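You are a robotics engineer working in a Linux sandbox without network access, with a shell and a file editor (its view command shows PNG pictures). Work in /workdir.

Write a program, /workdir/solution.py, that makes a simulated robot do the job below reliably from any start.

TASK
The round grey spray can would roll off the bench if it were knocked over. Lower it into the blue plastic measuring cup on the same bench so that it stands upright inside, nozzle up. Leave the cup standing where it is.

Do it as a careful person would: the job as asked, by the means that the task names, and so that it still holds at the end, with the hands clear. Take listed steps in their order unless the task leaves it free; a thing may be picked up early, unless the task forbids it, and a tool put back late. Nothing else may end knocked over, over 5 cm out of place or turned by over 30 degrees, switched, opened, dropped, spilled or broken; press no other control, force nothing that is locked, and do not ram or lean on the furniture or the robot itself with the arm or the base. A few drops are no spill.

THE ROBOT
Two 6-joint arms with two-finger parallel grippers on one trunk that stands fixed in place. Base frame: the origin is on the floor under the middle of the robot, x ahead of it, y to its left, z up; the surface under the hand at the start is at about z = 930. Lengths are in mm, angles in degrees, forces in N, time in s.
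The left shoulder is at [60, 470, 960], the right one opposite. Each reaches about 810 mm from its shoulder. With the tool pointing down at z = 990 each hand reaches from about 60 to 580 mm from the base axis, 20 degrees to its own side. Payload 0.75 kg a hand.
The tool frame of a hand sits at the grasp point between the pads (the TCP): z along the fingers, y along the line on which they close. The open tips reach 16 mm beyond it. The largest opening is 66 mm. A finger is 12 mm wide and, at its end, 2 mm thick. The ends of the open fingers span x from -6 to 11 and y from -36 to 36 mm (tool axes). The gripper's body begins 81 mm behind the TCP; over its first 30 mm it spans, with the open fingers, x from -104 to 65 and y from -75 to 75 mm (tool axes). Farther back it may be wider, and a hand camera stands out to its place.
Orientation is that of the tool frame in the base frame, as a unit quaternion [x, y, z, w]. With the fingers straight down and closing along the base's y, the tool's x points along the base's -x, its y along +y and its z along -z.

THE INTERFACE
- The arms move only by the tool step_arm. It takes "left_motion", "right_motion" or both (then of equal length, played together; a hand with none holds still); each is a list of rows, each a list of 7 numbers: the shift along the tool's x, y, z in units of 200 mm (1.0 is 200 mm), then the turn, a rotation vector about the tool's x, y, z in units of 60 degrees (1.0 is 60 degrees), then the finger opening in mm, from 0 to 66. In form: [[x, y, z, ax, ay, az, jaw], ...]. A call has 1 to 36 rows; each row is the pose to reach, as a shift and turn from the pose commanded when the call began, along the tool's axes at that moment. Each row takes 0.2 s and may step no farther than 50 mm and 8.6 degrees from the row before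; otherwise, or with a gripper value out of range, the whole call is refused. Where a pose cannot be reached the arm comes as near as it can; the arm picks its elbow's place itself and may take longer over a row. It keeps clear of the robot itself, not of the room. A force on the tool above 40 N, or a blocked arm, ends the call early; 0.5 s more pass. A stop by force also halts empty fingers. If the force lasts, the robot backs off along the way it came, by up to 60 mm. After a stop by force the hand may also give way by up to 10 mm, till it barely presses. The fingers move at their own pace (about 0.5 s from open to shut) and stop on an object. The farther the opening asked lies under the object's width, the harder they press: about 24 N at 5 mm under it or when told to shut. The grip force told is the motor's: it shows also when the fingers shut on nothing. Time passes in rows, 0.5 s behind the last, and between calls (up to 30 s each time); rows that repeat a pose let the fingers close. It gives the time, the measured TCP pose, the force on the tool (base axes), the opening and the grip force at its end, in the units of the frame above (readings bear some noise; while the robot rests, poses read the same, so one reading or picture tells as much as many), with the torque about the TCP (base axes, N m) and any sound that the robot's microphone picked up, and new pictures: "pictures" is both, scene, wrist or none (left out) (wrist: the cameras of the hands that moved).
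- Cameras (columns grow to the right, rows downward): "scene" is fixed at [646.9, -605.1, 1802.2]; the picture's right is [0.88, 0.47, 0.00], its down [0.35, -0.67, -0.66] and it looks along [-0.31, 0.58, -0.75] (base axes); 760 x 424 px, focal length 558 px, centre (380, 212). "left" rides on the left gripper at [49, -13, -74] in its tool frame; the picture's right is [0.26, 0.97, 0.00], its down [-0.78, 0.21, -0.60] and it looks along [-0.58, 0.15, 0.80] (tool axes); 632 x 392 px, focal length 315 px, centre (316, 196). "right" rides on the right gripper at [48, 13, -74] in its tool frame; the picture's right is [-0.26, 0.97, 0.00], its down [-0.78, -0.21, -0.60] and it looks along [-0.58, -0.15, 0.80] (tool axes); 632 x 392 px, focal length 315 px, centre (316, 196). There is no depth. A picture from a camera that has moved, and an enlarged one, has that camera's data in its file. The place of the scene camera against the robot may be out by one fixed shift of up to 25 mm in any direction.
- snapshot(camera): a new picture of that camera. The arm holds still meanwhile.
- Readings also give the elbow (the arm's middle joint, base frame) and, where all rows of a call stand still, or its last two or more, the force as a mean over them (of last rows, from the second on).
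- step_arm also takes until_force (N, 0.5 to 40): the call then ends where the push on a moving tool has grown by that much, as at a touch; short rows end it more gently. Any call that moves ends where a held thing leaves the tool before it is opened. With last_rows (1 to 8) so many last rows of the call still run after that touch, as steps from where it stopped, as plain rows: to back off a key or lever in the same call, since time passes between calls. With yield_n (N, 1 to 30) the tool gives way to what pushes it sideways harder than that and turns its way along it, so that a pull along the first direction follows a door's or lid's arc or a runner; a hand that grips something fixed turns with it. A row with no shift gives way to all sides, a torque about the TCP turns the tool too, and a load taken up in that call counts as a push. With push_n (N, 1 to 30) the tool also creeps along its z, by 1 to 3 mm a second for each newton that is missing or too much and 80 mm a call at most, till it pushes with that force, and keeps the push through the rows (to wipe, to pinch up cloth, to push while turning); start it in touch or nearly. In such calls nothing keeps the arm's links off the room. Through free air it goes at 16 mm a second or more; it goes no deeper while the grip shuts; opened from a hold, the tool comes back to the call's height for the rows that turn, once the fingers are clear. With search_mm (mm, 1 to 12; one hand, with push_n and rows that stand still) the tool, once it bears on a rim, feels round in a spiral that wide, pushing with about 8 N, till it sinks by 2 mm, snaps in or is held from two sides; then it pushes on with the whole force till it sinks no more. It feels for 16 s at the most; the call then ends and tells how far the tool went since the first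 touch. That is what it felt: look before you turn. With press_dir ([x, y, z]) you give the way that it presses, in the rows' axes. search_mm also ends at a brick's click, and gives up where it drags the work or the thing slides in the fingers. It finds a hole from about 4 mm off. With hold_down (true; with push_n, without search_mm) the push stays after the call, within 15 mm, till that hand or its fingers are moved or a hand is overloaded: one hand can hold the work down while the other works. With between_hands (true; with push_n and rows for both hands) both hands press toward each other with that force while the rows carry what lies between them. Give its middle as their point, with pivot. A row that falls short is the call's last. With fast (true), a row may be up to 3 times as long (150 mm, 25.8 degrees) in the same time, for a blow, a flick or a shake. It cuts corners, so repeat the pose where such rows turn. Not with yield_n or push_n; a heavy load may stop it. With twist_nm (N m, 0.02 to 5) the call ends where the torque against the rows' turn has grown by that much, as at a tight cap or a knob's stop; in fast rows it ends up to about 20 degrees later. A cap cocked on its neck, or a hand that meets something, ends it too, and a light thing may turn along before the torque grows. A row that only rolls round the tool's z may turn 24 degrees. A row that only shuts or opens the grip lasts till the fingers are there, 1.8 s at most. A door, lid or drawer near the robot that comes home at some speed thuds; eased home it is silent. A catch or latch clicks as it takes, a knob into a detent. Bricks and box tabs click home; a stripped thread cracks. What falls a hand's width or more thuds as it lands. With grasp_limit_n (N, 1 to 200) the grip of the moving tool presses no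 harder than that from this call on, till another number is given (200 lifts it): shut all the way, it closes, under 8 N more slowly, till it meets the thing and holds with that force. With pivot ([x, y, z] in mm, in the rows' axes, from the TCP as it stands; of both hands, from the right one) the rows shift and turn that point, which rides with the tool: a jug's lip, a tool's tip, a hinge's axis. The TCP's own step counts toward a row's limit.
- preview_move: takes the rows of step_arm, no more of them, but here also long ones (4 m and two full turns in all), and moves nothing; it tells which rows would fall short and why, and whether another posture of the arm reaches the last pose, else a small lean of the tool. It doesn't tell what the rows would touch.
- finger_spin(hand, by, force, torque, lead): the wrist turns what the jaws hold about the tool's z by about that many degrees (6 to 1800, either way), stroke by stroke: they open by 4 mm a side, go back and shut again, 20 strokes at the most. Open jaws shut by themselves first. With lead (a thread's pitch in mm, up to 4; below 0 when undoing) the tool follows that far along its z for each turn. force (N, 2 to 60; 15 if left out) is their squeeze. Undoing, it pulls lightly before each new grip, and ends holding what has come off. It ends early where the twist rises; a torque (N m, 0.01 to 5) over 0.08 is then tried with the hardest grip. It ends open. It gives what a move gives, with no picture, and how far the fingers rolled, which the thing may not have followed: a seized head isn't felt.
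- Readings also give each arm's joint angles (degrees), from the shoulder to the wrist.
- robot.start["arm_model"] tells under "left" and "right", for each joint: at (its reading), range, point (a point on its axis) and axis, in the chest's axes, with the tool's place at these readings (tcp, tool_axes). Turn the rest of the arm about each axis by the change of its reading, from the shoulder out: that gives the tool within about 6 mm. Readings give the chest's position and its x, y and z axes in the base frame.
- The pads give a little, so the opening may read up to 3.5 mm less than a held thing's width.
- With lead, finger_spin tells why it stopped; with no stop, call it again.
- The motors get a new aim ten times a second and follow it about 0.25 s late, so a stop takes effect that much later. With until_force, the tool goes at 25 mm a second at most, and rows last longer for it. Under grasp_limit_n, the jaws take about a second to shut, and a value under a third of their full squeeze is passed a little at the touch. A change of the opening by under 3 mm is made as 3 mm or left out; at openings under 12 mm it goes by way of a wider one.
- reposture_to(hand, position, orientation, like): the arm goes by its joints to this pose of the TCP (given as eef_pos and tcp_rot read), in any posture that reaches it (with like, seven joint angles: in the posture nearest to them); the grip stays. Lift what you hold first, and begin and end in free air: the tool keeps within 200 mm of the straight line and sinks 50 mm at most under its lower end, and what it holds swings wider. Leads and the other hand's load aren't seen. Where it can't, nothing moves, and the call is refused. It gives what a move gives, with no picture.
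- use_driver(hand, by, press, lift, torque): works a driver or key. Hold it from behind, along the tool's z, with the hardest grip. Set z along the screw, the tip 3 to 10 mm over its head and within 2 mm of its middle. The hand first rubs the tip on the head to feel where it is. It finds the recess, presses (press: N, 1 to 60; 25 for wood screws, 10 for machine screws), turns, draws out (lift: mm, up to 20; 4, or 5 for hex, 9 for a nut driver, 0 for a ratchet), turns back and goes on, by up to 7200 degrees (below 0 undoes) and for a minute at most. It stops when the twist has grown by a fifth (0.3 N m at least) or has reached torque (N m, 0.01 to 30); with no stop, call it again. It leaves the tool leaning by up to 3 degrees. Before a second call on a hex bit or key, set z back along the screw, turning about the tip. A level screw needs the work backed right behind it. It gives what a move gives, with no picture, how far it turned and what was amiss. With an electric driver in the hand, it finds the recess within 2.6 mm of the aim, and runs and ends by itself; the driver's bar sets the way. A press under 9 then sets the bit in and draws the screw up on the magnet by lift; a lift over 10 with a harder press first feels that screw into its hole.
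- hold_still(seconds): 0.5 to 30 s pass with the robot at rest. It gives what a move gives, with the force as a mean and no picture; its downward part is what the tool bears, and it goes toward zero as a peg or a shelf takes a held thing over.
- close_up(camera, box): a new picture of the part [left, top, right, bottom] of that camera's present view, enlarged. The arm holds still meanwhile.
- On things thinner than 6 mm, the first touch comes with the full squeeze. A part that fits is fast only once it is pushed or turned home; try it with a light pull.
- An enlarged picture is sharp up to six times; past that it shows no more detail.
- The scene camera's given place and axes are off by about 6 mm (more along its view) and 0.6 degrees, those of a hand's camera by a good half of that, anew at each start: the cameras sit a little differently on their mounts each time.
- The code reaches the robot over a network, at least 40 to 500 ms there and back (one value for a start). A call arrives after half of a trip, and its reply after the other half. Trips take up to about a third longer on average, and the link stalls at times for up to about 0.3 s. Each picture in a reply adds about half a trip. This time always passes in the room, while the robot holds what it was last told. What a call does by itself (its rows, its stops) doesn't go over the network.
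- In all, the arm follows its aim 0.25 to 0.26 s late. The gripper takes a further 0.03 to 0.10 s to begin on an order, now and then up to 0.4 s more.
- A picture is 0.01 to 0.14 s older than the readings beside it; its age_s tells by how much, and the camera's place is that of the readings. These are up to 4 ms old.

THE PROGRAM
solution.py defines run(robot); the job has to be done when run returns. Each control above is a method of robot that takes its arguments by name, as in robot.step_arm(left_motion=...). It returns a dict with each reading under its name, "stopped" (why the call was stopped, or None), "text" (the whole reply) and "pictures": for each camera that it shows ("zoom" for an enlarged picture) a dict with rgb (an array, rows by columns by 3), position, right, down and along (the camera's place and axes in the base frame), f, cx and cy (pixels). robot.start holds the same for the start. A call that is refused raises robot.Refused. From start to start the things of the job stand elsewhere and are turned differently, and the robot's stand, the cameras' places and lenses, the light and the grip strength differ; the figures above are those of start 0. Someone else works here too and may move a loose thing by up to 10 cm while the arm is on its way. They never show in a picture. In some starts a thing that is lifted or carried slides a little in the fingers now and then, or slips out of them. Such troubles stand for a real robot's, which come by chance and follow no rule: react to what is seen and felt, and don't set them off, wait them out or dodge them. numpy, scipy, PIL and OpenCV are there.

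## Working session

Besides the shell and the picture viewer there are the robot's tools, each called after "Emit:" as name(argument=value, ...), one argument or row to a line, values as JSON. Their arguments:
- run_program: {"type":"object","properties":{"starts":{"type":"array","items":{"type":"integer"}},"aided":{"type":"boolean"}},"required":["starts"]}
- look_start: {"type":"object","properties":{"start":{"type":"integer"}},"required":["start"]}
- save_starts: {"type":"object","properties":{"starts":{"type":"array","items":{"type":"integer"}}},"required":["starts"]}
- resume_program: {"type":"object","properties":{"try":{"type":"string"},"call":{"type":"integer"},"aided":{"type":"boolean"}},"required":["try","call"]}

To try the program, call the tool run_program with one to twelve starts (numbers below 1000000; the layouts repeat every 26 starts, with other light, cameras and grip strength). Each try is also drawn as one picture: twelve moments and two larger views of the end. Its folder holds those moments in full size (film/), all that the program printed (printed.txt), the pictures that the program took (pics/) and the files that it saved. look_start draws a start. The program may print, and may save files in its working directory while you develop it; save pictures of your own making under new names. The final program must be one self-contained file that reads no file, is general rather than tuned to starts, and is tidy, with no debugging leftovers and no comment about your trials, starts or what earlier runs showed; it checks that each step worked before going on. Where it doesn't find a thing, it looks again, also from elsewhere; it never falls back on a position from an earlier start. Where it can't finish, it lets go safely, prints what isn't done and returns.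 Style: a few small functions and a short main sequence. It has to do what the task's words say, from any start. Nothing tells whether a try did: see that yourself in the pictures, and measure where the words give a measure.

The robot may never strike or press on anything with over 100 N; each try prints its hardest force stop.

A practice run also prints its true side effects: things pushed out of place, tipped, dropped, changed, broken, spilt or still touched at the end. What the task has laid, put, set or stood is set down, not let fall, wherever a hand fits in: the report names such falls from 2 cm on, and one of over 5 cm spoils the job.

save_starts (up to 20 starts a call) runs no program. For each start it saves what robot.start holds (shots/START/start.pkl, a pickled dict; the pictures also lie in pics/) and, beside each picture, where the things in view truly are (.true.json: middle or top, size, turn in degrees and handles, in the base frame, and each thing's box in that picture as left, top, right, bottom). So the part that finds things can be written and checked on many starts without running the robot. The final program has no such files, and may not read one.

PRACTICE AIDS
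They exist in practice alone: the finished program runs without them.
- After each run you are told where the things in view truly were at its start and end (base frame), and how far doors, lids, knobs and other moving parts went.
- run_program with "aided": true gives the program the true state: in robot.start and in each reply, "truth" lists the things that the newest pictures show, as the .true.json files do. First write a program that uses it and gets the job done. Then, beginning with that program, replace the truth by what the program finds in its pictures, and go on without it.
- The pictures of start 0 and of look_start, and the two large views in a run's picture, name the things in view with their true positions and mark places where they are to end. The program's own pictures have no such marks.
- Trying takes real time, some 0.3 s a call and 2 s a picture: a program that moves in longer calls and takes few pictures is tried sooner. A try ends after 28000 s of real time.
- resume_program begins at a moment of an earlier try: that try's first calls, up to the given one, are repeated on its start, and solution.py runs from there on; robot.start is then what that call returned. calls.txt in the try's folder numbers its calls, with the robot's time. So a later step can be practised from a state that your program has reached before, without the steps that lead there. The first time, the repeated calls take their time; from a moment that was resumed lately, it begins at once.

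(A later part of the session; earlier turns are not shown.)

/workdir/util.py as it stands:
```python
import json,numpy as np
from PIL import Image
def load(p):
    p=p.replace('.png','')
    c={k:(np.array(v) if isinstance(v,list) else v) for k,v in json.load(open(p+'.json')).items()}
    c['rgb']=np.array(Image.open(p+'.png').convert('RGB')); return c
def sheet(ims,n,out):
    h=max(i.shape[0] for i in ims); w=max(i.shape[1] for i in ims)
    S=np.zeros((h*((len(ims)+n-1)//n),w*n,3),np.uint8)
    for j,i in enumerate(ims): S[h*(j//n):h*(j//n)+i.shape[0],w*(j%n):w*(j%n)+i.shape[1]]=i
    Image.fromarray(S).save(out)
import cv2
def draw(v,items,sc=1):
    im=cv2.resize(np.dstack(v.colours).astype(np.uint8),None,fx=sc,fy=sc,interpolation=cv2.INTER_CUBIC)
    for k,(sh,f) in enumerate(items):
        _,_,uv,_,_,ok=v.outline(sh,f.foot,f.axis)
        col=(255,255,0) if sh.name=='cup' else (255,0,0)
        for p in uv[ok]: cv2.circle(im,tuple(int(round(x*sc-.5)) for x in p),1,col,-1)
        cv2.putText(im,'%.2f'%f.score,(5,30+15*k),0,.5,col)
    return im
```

```bash
cd /workdir; cat > lg.sh <<'E'
# lg.sh dir from-regex nth before after
n=$(grep -nE "$2" runs/$1/log.txt | sed -n "$3p" | cut -d: -f1); echo "== $1"
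sed -n "$((n-$4>1?n-$4:1)),$((n+$5))p" runs/$1/log.txt | sed -E 's/ +/ /g; s/\[ /[/g; s/\(the readings.*measured one//; s/; the commanded.*one//; s/([0-9]{2,})\.[0-9 ]/\1 /g; s/ +/ /g; s/ \]/]/g; s/, /,/g; s/stopped in row ([0-9]+) \([a-z ]*\):/STOP\1/' | cut -c1-150
E
bash lg.sh 008_start0 '^lift' 1 2 14;  bash lg.sh 008_start7 '^lift' 1 1 6; bash lg.sh 008_start1 'held thing' 1 3 6; bash lg.sh 008_start4 'held thing' 1 2 5;  bash lg.sh 008_start4 'met some' 1 22 2
```

```text
== 008_start0
 see 13 can 0.82 [437 -125 928] tilt 0.8
 send l 35 [437 -125 1053] lag [-3.6 -1.6 -10] F [-8 18 0] w 63 [423,-143,1027]/0 [578,121,985]/0
lift left [438 -126 928]
 send l 37 [439 -125 1090] lag [1.7 0.3 -23] F [-13 28 -12] w 63 [427,-140,1065]/2 [578,121,985]/0
 see 14 held_can 0.73 [436 -121 967] tilt 3.1
 send l 40 [432 -124 1076] lag [0. 0. 0.] F [3 -7 2] w 63 STOP6 the force on the tool passed its limit at 40 N [420,-137,1050]/5 [578,121,985]/0
EXC in lift Trouble('the left arm was stopped: STOP6 the force on the tool passed its limit at 40 N ')
put_back left [438 -126 928]
 see 15 held_can 0.74 [426 -114 951] tilt 5.7
 send l 44 [424 -113 1191] lag [-0.5 0.8 -1.7] F [3 -8 4] w 63 [417,-127,1167]/1 [578,121,985]/0
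 see 16 held_can 0.73 [426 -113 1067] tilt 0.1
travel left [438 -126 1078]
 send l 46 [434 -125 1164] lag [-2.4 0.9 -0.6] F [-11 21 -10] w 63 [427,-139,1139]/1 [578,121,985]/0
 see 17 held_can 0.72 [436 -125 1038] tilt 0.4
set_down left [438 -126 928]
 send l 48 [440 -130 1135] lag [1.4 -3.2 -14] F [8 -20 5] w 63 [431,-145,1110]/0 [578,121,985]/0
 send l 50 [441 -132 1096] lag [0. 0. 0.] F [-12 26 -13] w 63 STOP2 the force on the tool passed its limit at 40 N [430,-147,1070]/2 [578,121,985]/0
== 008_start7
 send l 32 [517 -70 1062] lag [-1.6 -0.9 -11] F [-9 12 0] w 63 [521,-64,1027]/0 [555,96,985]/0
lift left [514 -68 936]
 send l 34 [517 -71 1099] lag [-0.2 -0.8 -23] F [-18 29 -13] w 63 [519,-66,1064]/1 [555,96,985]/0
 see 14 held_can 0.76 [512 -67 973] tilt 1.4
 send l 36 [510 -70 1079] lag [0. 0. 0.] F [-12 16 -8] w 63 STOP5 the force on the tool passed its limit at 40 N [511,-63,1043]/5 [555,96,985]/0
EXC in lift Trouble('the left arm was stopped: STOP5 the force on the tool passed its limit at 40 N ')
put_back left [514 -68 936]
 see 15 held_can 0.69 [501 -58 954] tilt 5.4
== 008_start1
lift left [427 -26 929]
 send l 30 [430 -27 1082] lag [2.9 -0.8 -33] F [-3 8 -12] w 65 [427,-39,1054]/2 [444,130,985]/0
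 see 14 held_can 0.79 [427 -23 955] tilt 2.4
 send l 33 [430 -31 1175] lag [0. 0. 0.] F [-2 3 -2] w 0.0 STOP7 the held thing left the tool [427,-34,1027]/0 [444,130,985]/0
EXC in lift Trouble('the left arm was stopped: STOP7 the held thing left the tool')
 send l 35 [430 -31 1174] lag [0.6 0.3 -0.2] F [0 2 0] w 65 [427,-34,1027]/0 [444,130,985]/0
 send l 37 [428 -29 1229] lag [-1.5 2.5 4.5] F [-11 20 -13] w 65 [427,-34,1027]/0 [444,130,985]/0
hover left [430 -31 930] Stance(pitch=23,swerve=16)
 send l 39 [341 35 1217] lag [2.2 -3.6 -7.8] F [7 -15 8] w 65 [427,-34,1027]/0 [444,130,985]/0
 swing l 41 [306 469 1216] lag [6.3 -0.5 -9.] F [1 -1 -9] w 65 [427,-34,1027]/0 [444,130,985]/0
== 008_start4
 send l 30 [396 47 1076] lag [2.8 -3.2 -38] F [3 0 -14] w 65 [408,49,1044]/4 [489,216,985]/0
 see 15 held_can 0.74 [394 52 951] tilt 3.3
 send l 33 [393 47 1167] lag [0. 0. 0.] F [-1 6 -5] w 0.0 STOP6 the held thing left the tool [402,53,1027]/0 [489,216,985]/0
EXC in lift Trouble('the left arm was stopped: STOP6 the held thing left the tool')
 send l 34 [393 47 1167] lag [0. 0. 0.] F [-2 1 -3] w 65 [402,53,1027]/0 [489,216,985]/0
 send l 37 [390 49 1227] lag [-2.5 2.2 2.7] F [-8 13 -11] w 65 [402,53,1027]/0 [489,216,985]/0
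hover left [393 47 930] Stance(pitch=23,swerve=16)
 send l 38 [303 111 1222] lag [3.6 -3. -2.1] F [7 -12 7] w 65 [402,53,1027]/0 [489,216,985]/0
== 008_start4
 see 31 held_can 0.83 [440 127 1082] tilt 0.2
 send l 80 [480 213 1205] lag [7.6 -8.3 -26] F [13 -12 1] w 64 [489,217,1172]/1 [489,216,985]/0
 see 32 held_can 0.72 [481 213 1091] tilt 0.2
 see 33 rim 0.84 [485 211 931] tilt 0.0
lower_into left [485 211 929]
 send l 82 [482 216 1185] lag [6.4 -4.4 -23] F [12 -11 3] w 64 [493,219,1152]/1 [489,216,985]/0
 see 34 held_can 0.71 [485 216 1071] tilt 0.4
 see 35 rim 0.95 [484 212 932] tilt 0.0
 send l 84 [481 215 1172] lag [5.3 -1.6 -19] F [10 -8 4] w 64 [491,218,1139]/1 [489,216,985]/0
 see 36 held_can 0.75 [483 214 1057] tilt 0.4
 see 37 rim 0.93 [483 212 932] tilt 0.0
 send l 86 [480 213 1165] lag [3.8 -0.9 -15] F [6 -5 4] w 64 [491,216,1132]/1 [489,216,985]/0
 see 38 held_can 0.74 [483 211 1052] tilt 0.7
 see 39 rim 0.96 [483 212 933] tilt 0.0
 send l 88 [478 214 1143] lag [1.2 1.6 -9.7] F [2 -2 3] w 64 [490,218,1111]/0 [489,216,985]/0
 see 40 held_can 0.77 [481 214 1052] tilt 1.1
 see 41 rim 0.91 [481 212 932] tilt 0.0
set_down left [481 212 933]
 send l 90 [479 212 1121] lag [0.1 1.9 -7.] F [1 -2 4] w 64 [491,215,1090]/0 [489,216,985]/0
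 send l 92 [479 210 1094] lag [-0.7 0.8 -7.1] F [0 -2 3] w 64 [492,214,1064]/1 [489,216,985]/0
 send l 93 [480 212 1068] lag [-1. 1.2 -7.9] F [-2 4 -1] w 64 [493,215,1039]/0 [489,216,985]/0
 send l 95 [481 211 1057] lag [-0.3 0.7 5.7] F [0 -1 9] w 64 [495,213,1031]/0 [489,216,985]/0
EXC in set_down Trouble('the can met something on its way down')
put_back left [390 51 929]
 see 42 held_can 0.22 [484 211 931] tilt 0.8
```

```bash
cd /workdir; for s in 1 3 4 10 13 18 19 0 7; do echo $s $(grep -A2 -B1 '^lift' runs/008_start$s/log.txt | grep -oE 'w [0-9.]+' | head -6| xargs); done; bash lg.sh 008_start6 'can has moved' 1 8 3;  bash lg.sh 008_start6 'passed its' 1 4 12; bash lg.sh 008_start10 'brought over' 1 9 1; bash lg.sh 008_start10 'can has moved' 1 5 1;  python vw.py 3 .8 008_start4 38 40+41 42
```

```text
1 w 65.0 w 65.0 w 64.6 w 64.6
3 w 63.9 w 63.9
4 w 65.0 w 65.0 w 64.2 w 64.2
10 w 63.6 w 63.4 w 63.8 w 63.8
13 w 65.0 w 65.0
18 w 63.5 w 63.5 w 63.5 w 63.5 w 63.5 w 63.5
19 w 64.4 w 64.4
0 w 63.7 w 63.7 w 64.3 w 64.3 w 64.0 w 63.4
7 w 63.4 w 63.4 w 64.4 w 64.4 w 64.4 w 64.4
== 008_start6
 send l 23 [555 24 1058] lag [-1.7 -0.5 -12] F [-15 17 -2] w 65 [582,3,1027]/0 [591,167,985]/0
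 see 10 can 0.47 [578 12 934] tilt 0.3
 send l 24 [560 21 1060] lag [-2.1 -0.2 -12] F [-16 18 -3] w 65 [583,2,1027]/0 [591,167,985]/0
 see 11 can 0.44 [580 11 933] tilt 0.7
 send l 26 [569 15 1059] lag [-2.6 -1.1 -11] F [-16 19 -3] w 65 [583,2,1027]/0 [591,167,985]/0
 see 12 can 0.37 [580 11 934] tilt 0.6
 send l 28 [579 11 1059] lag [-2.5 -1.6 -12] F [-17 20 -4] w 65 [583,2,1027]/0 [591,167,985]/0
 see 13 can 0.31 [581 10 935] tilt 1.2
EXC in take Trouble('the can has moved')
 send l 32 [581 10 1159] lag [-0.1 -2.6 -11] F [-24 24 -14] w 65 [582,2,1027]/0 [591,167,985]/0
hover left [579 11 930] Stance(pitch=23,swerve=16)
 send l 33 [483 52 1200] lag [8.2 -7.9 -24] F [16 -18 8] w 65 [582,2,1027]/0 [591,167,985]/0
== 008_start6
 send l 65 [580 10 1059] lag [-1.5 -1.1 -12] F [-13 14 0] w 63 [583,2,1027]/0 [591,167,985]/0
lift left [578 10 935]
 send l 66 [581 11 1095] lag [1.6 0.3 -23] F [-21 25 -13] w 63 [584,4,1063]/2 [591,167,985]/0
 see 27 held_can 0.67 [580 12 972] tilt 0.8
 send l 69 [564 9.8 1077] lag [0. 0. 0.] F [1 -2 2] w 63 STOP7 the force on the tool passed its limit at 40 N [564,6,1044]/9 [591,167,985]/0
EXC in lift Trouble('the left arm was stopped: STOP7 the force on the tool passed its limit at 40 N ')
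put_back left [578 10 935]
 see 28 held_can 0.62 [552 21 953] tilt 6.7
 send l 73 [556 19 1190] lag [0. 0. 0.] F [11 -13 8] w 63 STOP14 the force on the tool passed its limit at 40 N [558,16,1156]/4 [591,167,985]/0
EXC in put_back Trouble('the left arm was stopped: STOP14 the force on the tool passed its limit at 40 N ')
 send l 74 [556 18 1191] lag [0.1 -0.5 0.4] F [5 -7 5] w 65 [426,71,963]/90 [591,167,985]/0 heard:thud
 swing l 77 [308 469 1219] lag [8.3 -0.2 -5.1] F [13 -1 13] w 65 [426,71,963]/90 [591,167,985]/0
survey
 see 29 cup 0.75 [585 171 927] tilt 0.2
 see 30 can_top 0.00 [594 162 931] tilt 0.2
 see 31 can 0.15 [770 -361 930] tilt 0.0
hover left [418 87 930] Stance(pitch=23,swerve=16)
== 008_start10
 send r 28 [434 -18 1064] lag [-1.3 -1.2 -7.5] F [-7 -13 1] w 65 [448,-33,1027]/0 [366,97,985]/0
 see 13 can 0.50 [435 -19 938] tilt 0.4
 send r 30 [434 -19 1064] lag [-0.7 -1.6 -6.9] F [-5 -10 0] w 63 [448,-33,1027]/0 [366,97,985]/0
lift right [434 -19 938]
 send r 33 [436 -14 1090] lag [2.1 5. -34] F [3 8 -7] w 63 [446,-29,1029]/1 [366,97,985]/0
 see 14 held_can 0.70 [435 -17 942] tilt 0.9
 send r 36 [436 -16 1253] lag [0.5 4.7 -16] F [-12 -18 -19] w 63 [441,-24,1192]/1 [366,97,985]/0
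 see 15 held_can 0.76 [435 -16 1105] tilt 1.5
bring_over right [354 105 938]
EXC in bring_over Trouble('the can could not be brought over the cup')
put_back right [434 -19 938]
== 008_start10
 see 26 can 0.46 [430 -18 939] tilt 0.1
 send r 82 [408 -31 1064] lag [-1.7 0.1 -7.3] F [-4 -3 1] w 65 [444,-33,1027]/0 [366,97,985]/0
 see 27 can 0.39 [429 -18 939] tilt 0.0
 send r 83 [413 -30 1064] lag [-1.6 -1.1 -7.1] F [-9 -11 -2] w 65 [444,-33,1027]/0 [366,97,985]/0
 see 28 can 0.35 [430 -18 937] tilt 0.5
EXC in take Trouble('the can has moved')
 send r 87 [418 -23 1141] lag [3.6 5.7 -29] F [2 2 -8] w 65 [444,-34,1027]/0 [366,97,985]/0
```

View /workdir/pics/m.png

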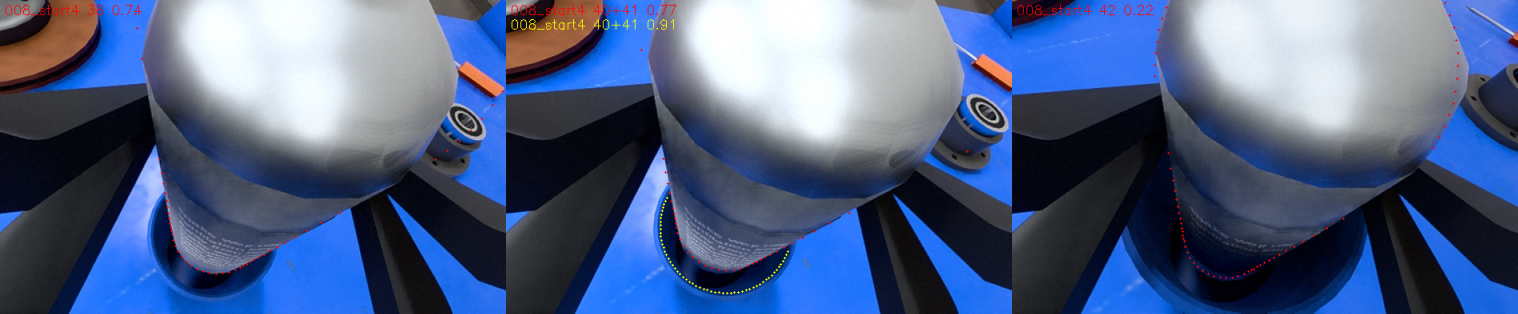

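```bash
cd /workdir && cat src/a_see.py && cat src/b_arm.py
```

```text
"""Stand the spray can upright in the measuring cup.

The scene camera finds both things roughly. One hand, rolled so that its camera looks down past
the fingers, then takes the can by its body from the side and lowers it into the cup by sight.
Lengths are in mm, angles in degrees.
"""
from collections import namedtuple

import cv2
import numpy as np
from scipy.ndimage import gaussian_filter1d
from scipy.spatial.transform import Rotation

UP = np.array([0.0, 0.0, 1.0])
BENCH_Z = 930.0
CAN_RADIUS, CAN_BODY, CAN_DOME, CAN_HEIGHT = 32.8, 154.0, 30.2, 194.0
CUP_RADIUS, CUP_BORE, CUP_FOOT, CUP_HEIGHT, CUP_FLOOR = 48.0, 44.75, 43.0, 110.0, 4.0

# Corners of one finger in tool axes, y counted from half the opening:
# root of the upper edge, upper tip, lower tip, root of the lower edge.
FINGER = np.array([[21.0, 25.0, -43.5], [9.9, 0.1, 12.6], [-0.2, 0.0, 12.0], [-24.3, 6.7, -54.0]])
FINGERTIPS = np.array([4.8, 0.0, 12.3])     # midway between the tips, in tool axes
JAW_OPEN = 66.0
HAND_LENGTH, WRIST_REACH = 200.0, 600.0     # wrist to TCP; shoulder to wrist, nearly stretched
SAG = 45.0                                  # how far the loaded hand trails its command in a lift
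GRIP_HEIGHT, GRIP_DEPTH = 125.0, 13.0       # fingertips above the can's foot, and past its axis
CARRY_HEIGHT = CUP_HEIGHT + 40              # of the can's foot above the bench
HOVER_Z = BENCH_Z + 295
RELAY_COST = 60.0
ATTEMPTS = 7
WORK_CENTRE = np.array([500.0, 0.0, BENCH_Z])

Stance = namedtuple("Stance", "pitch swerve")   # the hand's tilt, and its turn out of the arm's plane
Plan = namedtuple("Plan", "cost arm stance spot")   # spot: where the other arm is to take over, or None
Shape = namedtuple("Shape", "name curves maps")
Fit = namedtuple("Fit", "foot axis score")


def unit(v):
    v = np.asarray(v, float)
    return v / np.maximum(np.linalg.norm(v, axis=-1, keepdims=True), 1e-9)


def level(v):
    return np.asarray(v, float) * [1, 1, 0]


def length(v):
    return float(np.linalg.norm(v))


def angle(a, b):
    return float(np.degrees(np.arctan2(length(np.cross(a, b)), a @ b)))


def turn_between(a, b):
    """The shortest turn that takes the direction a to b."""
    return Rotation.from_rotvec(unit(np.cross(a, b)) * angle(a, b), degrees=True).as_matrix()


def grid(*ranges):
    return np.stack(np.meshgrid(*ranges, indexing="ij"), -1).reshape(-1, len(ranges))


def ramp(x, low, high):
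    return np.clip((x - low) / (high - low), 0, 1)


# ---------------------------------------------------------------- outlines of round things
# Each curve gives points, outward normals and visibility in the thing's own axes,
# for an eye that is `far` from its axis (along x) and `high` above its foot.

def flanks(far, high, bottom, top, count):
    radius, z = np.tile(np.linspace(bottom, top, count).T, 2)
    slope = (bottom[0] - top[0]) / (top[1] - bottom[1])
    cos = np.clip((radius - slope * (high - z)) / far, -1, 1)
    sin = np.repeat([1, -1], count) * np.sqrt(1 - cos ** 2)
    points = np.stack([radius * cos, radius * sin, z + 0 * cos], -1)
    return points, np.stack([cos, sin, slope + 0 * cos], -1), abs(cos) < 1


def ring(far, high, radius, z, count, front_only=False):
    around = np.linspace(0, 2 * np.pi, count, endpoint=False) + 0 * far
    cos, sin = np.cos(around), np.sin(around)
    points = np.stack([radius * cos, radius * sin, z + 0 * cos], -1)
    normals = np.stack([cos * (high - z), sin * (high - z), radius - far * cos], -1)
    return points, normals, (far * cos > radius) | (not front_only)


def dome(far, high, radius, z, height, count):
    size, across = np.array([radius, radius, height]), np.array([0.0, 1.0, 0.0])
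    eye = np.stack([far, 0 * far, high - z], -1) / size
    near = np.minimum(1 / np.linalg.norm(eye, axis=-1, keepdims=True), 1)
    around = np.linspace(0, 2 * np.pi, count, endpoint=False)[:, None]
    spoke = np.cos(around) * across + np.sin(around) * np.cross(unit(eye), across)
    ball = near * unit(eye) + np.sqrt(1 - near ** 2) * spoke
    return ball * size + z * UP, ball / size, (ball[..., 2] > 0) & (abs(ball[..., 1]) > 0.3)


def can_curves(far, high):
    return (flanks(far, high, (CAN_RADIUS, 5), (CAN_RADIUS, CAN_BODY - 5), 22),
            ring(far, high, CAN_RADIUS, 0, 36, front_only=True),
            dome(far, high, CAN_RADIUS, CAN_BODY, CAN_DOME, 32))


def held_can_curves(far, high):
    return (flanks(far, high, (CAN_RADIUS, 5), (CAN_RADIUS, CAN_BODY - 5), 16),
            ring(far, high, CAN_RADIUS, 0, 48, front_only=True),
            dome(far, high, CAN_RADIUS, CAN_BODY, CAN_DOME, 80))


def can_top_curves(far, high):
    return (flanks(far, high, (CAN_RADIUS, CUP_HEIGHT), (CAN_RADIUS, CAN_BODY - 5), 10),
            dome(far, high, CAN_RADIUS, CAN_BODY, CAN_DOME, 80))


def cup_curves(far, high):
    return (ring(far, high, CUP_BORE, CUP_HEIGHT, 56),
            flanks(far, high, (CUP_FOOT, 4), (CUP_RADIUS, CUP_HEIGHT - 4), 10),
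            ring(far, high, CUP_FOOT, 0, 20, front_only=True))


def rim_curves(far, high):
    return (ring(far, high, CUP_BORE, CUP_HEIGHT, 120),)


# Each pair of maps: one that rises outward over the thing's edge, and how well a pixel's colour suits it.

def can_maps(red, green, blue):
    return (blue - red) / 3, ramp(red, 25, 60) * ramp(red / (blue + 1), 0.3, 0.5) * ramp(blue - red, -50, -25)


def shaded_can_maps(red, green, blue):
    return 100 * (blue - red) / (blue + red + 30), ramp(red, 15, 40) * ramp(red / (blue + 1), 0.25, 0.45)


def cup_maps(red, green, blue):
    return 100 * np.log(green + blue / 4 + 20), ramp(blue - red, 10, 30) * ramp(red / (blue + 1), 0.7, 0.5)


CAN = Shape("can", can_curves, can_maps)
HELD_CAN = Shape("can", held_can_curves, shaded_can_maps)
CAN_TOP = Shape("can", can_top_curves, can_maps)
CUP = Shape("cup", cup_curves, cup_maps)
RIM = Shape("cup", rim_curves, cup_maps)


# ---------------------------------------------------------------- seeing

def sample(image, pixels):
    pixels = (pixels - 0.5).astype(np.float32)
    return cv2.remap(image, pixels[..., 0], pixels[..., 1], cv2.INTER_LINEAR,
                     borderMode=cv2.BORDER_REPLICATE).reshape(pixels.shape[:-1])


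class View:
    """A picture with its camera; `free` marks the pixels that no finger or border spoils."""

    def __init__(self, picture):
        self.colours = cv2.split(np.asarray(picture["rgb"], np.float32))
        self.eye = np.array(picture["position"], float)
        self.axes = np.array([picture["right"], picture["down"], picture["along"]], float)
        self.focal, self.centre = picture["f"], np.array([picture["cx"], picture["cy"]])
        self.free = np.zeros_like(self.colours[0])
        self.free[3:-3, 3:-3] = 1

    def project(self, points):
        local = (points - self.eye) @ self.axes.T
        scale = self.focal / np.maximum(local[..., 2], 1)
        return local[..., :2] * scale[..., None] + self.centre, scale

    def outline(self, shape, foot, axis):
        """Outline points and normals in space and in the picture, pixels per mm, and visibility."""
        foot = np.asarray(foot, float)[..., None, :]
        high = (self.eye - foot) @ axis
        out = self.eye - foot - high[..., None] * axis
        points, normals, seen = zip(*shape.curves(np.linalg.norm(out, axis=-1) + 1e-6, high))
        frame = np.concatenate([unit(out), np.cross(axis, unit(out)), axis + 0 * out], -2)
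        points, normals = np.concatenate(points, -2) @ frame, unit(np.concatenate(normals, -2)) @ frame
        pixels, scale = self.project(points + foot)
        across = normals @ self.axes[:2].T
        seen = np.concatenate(seen, -1) & (sample(self.free, pixels) > 0.99)
        return points, normals, pixels, unit(across), scale / (np.linalg.norm(across, axis=-1) + 1e-6), seen

    def hide(self, shape, fit):
        """Mask a thing that stands in front of what is sought."""
        hull = cv2.convexHull(np.int32(np.clip(self.outline(shape, fit.foot, fit.axis)[2], -4000, 4000)))
        cv2.fillPoly(self.free, [hull], 0)
        cv2.polylines(self.free, [hull], True, 0, 6)


def find_edges(contrast, colour, pixels, across, reach):
    """For each outline pixel, how far outward the best rising edge lies, and its weight."""
    steps = np.arange(-reach - 2, reach + 2.1, 0.5)
    line = pixels[:, None] + steps[:, None] * across[:, None]
    along = (across[:, ::-1] * [1, -1])[:, None]
    profile = np.mean([sample(contrast, line + k * along) for k in (-2, -1, 0, 1, 2)], 0)
    rise = np.maximum(2 * gaussian_filter1d(profile, 1.5, axis=1, order=1), 0)
    peak = (rise >= np.roll(rise, 1, 1)) & (rise >= np.roll(rise, -1, 1)) & (abs(steps) <= reach)
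    peak = peak * sample(colour, line - 2.5 * across[:, None])
    best = np.clip((peak * rise / (rise + 15) * np.exp(-0.5 * (steps / reach) ** 2)).argmax(1), 1, len(steps) - 2)
    rows = np.arange(len(best))
    before, top, after = (rise[rows, best + k] for k in (-1, 0, 1))
    offset = steps[best] + np.clip(0.25 * (before - after) / (before - 2 * top + after - 1e-6), -0.5, 0.5)
    return offset, peak[rows, best] * ramp(top, 2, 8)


def refine(view, shape, maps, foot, axis, spread, lean, reach):
    """Draw the outline onto the edges; `spread` and `lean` tell how far off the guess may be."""
    guess, pose = np.r_[foot, axis], np.r_[foot, axis]
    stiffness = np.r_[np.broadcast_to(spread, 3), [np.radians(lean)] * 3] ** -2.0
    for span in np.r_[np.geomspace(reach, 2, 8), 2]:
        points, normals, pixels, across, scale, seen = view.outline(shape, pose[:3], pose[3:])
        offset, weight = find_edges(*maps, pixels, across, span)
        tilt = normals * (points @ pose[3:])[:, None] - points * (normals @ pose[3:])[:, None]
        slope, step = scale[:, None] * np.c_[normals, tilt], np.zeros(6)
        for width in span * np.array([1, 0.5, 0.3, 0.3]):
            trust = seen * weight / (1 + ((offset - slope @ step) / width) ** 2) ** 2
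            step = np.linalg.solve((slope.T * trust) @ slope + np.diag(stiffness),
                                   slope.T @ (trust * offset) + stiffness * (guess - pose))
        pose = np.r_[pose[:3] + step[:3], unit(pose[3:] + step[3:])]
    hits = seen * weight * (abs(offset - slope @ step) < np.maximum(1, 0.4 * scale))
    return Fit(pose[:3], pose[3:], hits.sum() / max(seen.sum(), 30))


def search(view, shape, feet, step, axis=UP, spread=15.0, lean=1.0):
    """The best fit of the shape, starting from the likeliest of `feet`, which lie `step` apart."""
    maps = shape.maps(*view.colours)
    gap = float(np.clip(0.8 * step * view.focal / length(feet.mean(0) + 80 * UP - view.eye), 1.5, 8))
    contrast, colour = (cv2.GaussianBlur(m, (0, 0), 0.4 * gap) for m in maps)
    scores = []
    for batch in np.array_split(feet, 1 + len(feet) // 2000):
        _, _, pixels, across, _, seen = view.outline(shape, batch, axis)
        inside, outside = pixels - gap * across, pixels + gap * across
        match = np.tanh((sample(contrast, outside) - sample(contrast, inside)) / 30) * sample(colour, inside)
        scores.append((match * seen).sum(1) / np.maximum(seen.sum(1), 40))
    scores, fits = np.concatenate(scores), []
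    for _ in range(6):
        foot = feet[scores.argmax()]
        scores[np.linalg.norm(feet - foot, axis=1) < 2.5 * step] = -1
        for reach in (1.5 * gap, 4 * gap):
            fit = refine(view, shape, maps, foot, axis, spread, lean, reach)
            strayed = length((fit.foot - foot) / (np.asarray(spread) + step)) ** 2 + (angle(fit.axis, axis) / (lean + 1)) ** 2
            fits.append(fit._replace(score=fit.score - 0.02 * strayed))
    return max(fits, key=lambda fit: fit.score)


def locate(view, shape, near, radius, step=5.0, **options):
    """The best fit of the shape standing within about `radius` of `near`."""
    span = np.arange(-radius, radius + 1, step)
    return search(view, shape, near + grid(span, span, [0]), step, **options)


# ---------------------------------------------------------------- the arm

def fingers(opening):
    """Corners of both fingers in tool axes."""
    return [(FINGER + [0, opening / 2, 0]) * [1, side, 1] for side in (1, -1)]


def finger_edges(opening):
    """Points on the fingers' outlines and the outlines' directions there, in tool axes."""
    points, directions = [], []
    for side, corners in zip((1, -1), fingers(opening)):
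        for k, shares in enumerate(((0.55, 0.92, 8), (0.25, 0.75, 5), (0.05, 0.6, 12))):
            edge = corners[k + 1] - corners[k]
            points += [corners[k] + share * edge for share in np.linspace(*shares)]
            directions += [side * edge] * shares[2]
    return np.array(points), np.array(directions)


class Trouble(Exception):
    """A step did not work out."""


class Arm:
    """One arm: its readings, the pose it was last told, and what its camera has shown to be amiss."""

    def __init__(self, robot, hand):
        self.robot, self.hand, self.reply = robot, hand, robot.start
        self.side = 1 if hand == "left" else -1
        self.shoulder = np.add(robot.start["arm_model"][hand]["point"][1], robot.start["chest position"])
        self.skew = np.eye(3)       # true tool axes in the tool axes as they read
        self.mount = np.zeros(3)    # true minus given place of the camera, in tool axes
        self.aim, self.aim_rot, self.jaw = self.pos, self.read_rot, JAW_OPEN
        self.stance = None          # None while parked
        self.held = None            # the can in tool axes, while it is held

    def read(self, name):
        return self.reply[f"{self.hand}_{name}"]

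    @property
    def pos(self):
        return np.array(self.read("eef_pos"), float)

    @property
    def read_rot(self):
        return Rotation.from_quat(self.read("tcp_rot")).as_matrix()

    @property
    def rot(self):
        return self.read_rot @ self.skew

    def look(self):
        """A new view from the hand's camera, with its errors taken out and the fingers masked."""
        view = View(self.robot.snapshot(camera=self.hand)["pictures"][self.hand])
        view.eye = self.pos + self.rot @ (self.read_rot.T @ (view.eye - self.pos) + self.mount)
        view.axes = view.axes @ self.read_rot @ self.rot.T
        for corners in fingers(self.read("gripper_width")):
            upper, tip_a, tip_b, lower = view.project(self.pos + corners @ self.rot.T)[0]
            wedge = np.int32([tip_a + 2000 * unit(upper - tip_a), tip_a, tip_b, tip_b + 2000 * unit(lower - tip_b)])
            cv2.fillPoly(view.free, [wedge], 0)
            cv2.polylines(view.free, [wedge], False, 0, 10)
        return view

    def calibrate(self):
        """Find where the camera sits on its mount from where it sees the open fingers."""
        view = self.look()
        points, directions = (v @ self.rot.T for v in finger_edges(self.read("gripper_width")))
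        points += self.pos
        normals = unit(np.cross(points - view.eye, directions))
        across, blue = unit(normals @ view.axes[:2].T), view.colours[2]
        shifts = grid(np.arange(-12, 13), np.arange(-12, 13), np.arange(-16, 17, 2)) @ view.axes
        pixels = view.project(points - shifts[:, None])[0]
        shift = shifts[np.tanh((sample(blue, pixels + 3 * across) - sample(blue, pixels - 3 * across)) / 80).sum(1).argmax()]
        for reach in (5, 3, 2, 2):
            pixels, scale = view.project(points - shift)
            offset, weight = find_edges(blue / 4, np.ones_like(blue), pixels, across, reach)
            weight = weight / (1 + (2 * offset / reach) ** 2)
            shift = shift - np.linalg.lstsq((weight * scale)[:, None] * normals, weight * offset, rcond=None)[0]
        if weight.mean() > 0.5:
            self.mount = self.mount + self.rot.T @ shift
        return weight.mean()

    def send(self, pos, rot, step=20.0, hold=0, **options):
        """Ease the commanded pose along a straight line."""
        pos = pos + np.clip(self.headroom(pos, rot), -SAG, 0) * UP
        shift = self.aim_rot.T @ (pos - self.aim)
        turn = Rotation.from_matrix(self.aim_rot.T @ rot).as_rotvec(degrees=True)
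        count = int(np.clip(np.ceil(1.5 * max(length(shift) / step, length(turn) / 6)), 1, 36 - hold))
        shares = np.minimum(np.arange(1, count + hold + 1) / count, 1)
        shares = shares ** 2 * (3 - 2 * shares)
        rows = [np.r_[share * shift / 200, share * turn / 60, self.jaw].tolist() for share in shares]
        self.reply = self.robot.step_arm(**{f"{self.hand}_motion": rows}, **options)
        self.aim, self.aim_rot = pos, rot
        if self.reply["stopped"]:
            self.aim, self.aim_rot = self.pos, self.read_rot
            raise Trouble(f"the {self.hand} arm was stopped: {self.reply['stopped']}")

    def move(self, pos, rot, step=20.0, **options):
        self.send(pos, rot @ self.skew.T, step, **options)

    def nudge(self, pos, rot, step=8.0, **options):
        """Go by what the readings lack, which takes out the sag of the soft joints."""
        self.send(self.aim + pos - self.pos, rot @ self.rot.T @ self.aim_rot, step, **options)

    def swing(self, pos, rot, like):
        """Go to a far pose by the joints, in the posture nearest to `like`."""
        rot = rot @ self.skew.T
        self.reply = self.robot.reposture_to(hand=self.hand, position=pos.tolist(), like=like,
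                                             orientation=Rotation.from_matrix(rot).as_quat().tolist())
        self.aim, self.aim_rot = pos, rot

    def grip(self, jaw):
        self.jaw = jaw
        self.send(self.aim, self.aim_rot, hold=2)

    def facing(self, place, stance=None):
        """Tool axes for a side grasp at `place`: fingers closing level, the camera on top."""
        way, stance = place - self.shoulder, stance or self.stance
        yaw, pitch = np.arctan2(way[1], way[0]) + np.radians(stance.swerve) * self.side, np.radians(stance.pitch)
        along = np.array([np.cos(yaw) * np.cos(pitch), np.sin(yaw) * np.cos(pitch), -np.sin(pitch)])
        top = unit(UP - along * along[2])
        return np.c_[top, np.cross(along, top), along]

    def headroom(self, pos, rot):
        """How much higher than `pos` the tool can be told to go."""
        wrist = pos - HAND_LENGTH * rot[:, 2] - self.shoulder
        return np.sqrt(max(WRIST_REACH ** 2 - length(level(wrist)) ** 2, 0)) - wrist[2]

    def plumb(self, fit):
        """Take a standing thing's axis as the true vertical; gives its foot after that correction."""
        turn = turn_between(fit.axis, UP)
        self.skew = self.read_rot.T @ turn @ self.rot
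        return self.pos + turn @ (fit.foot - self.pos)
```

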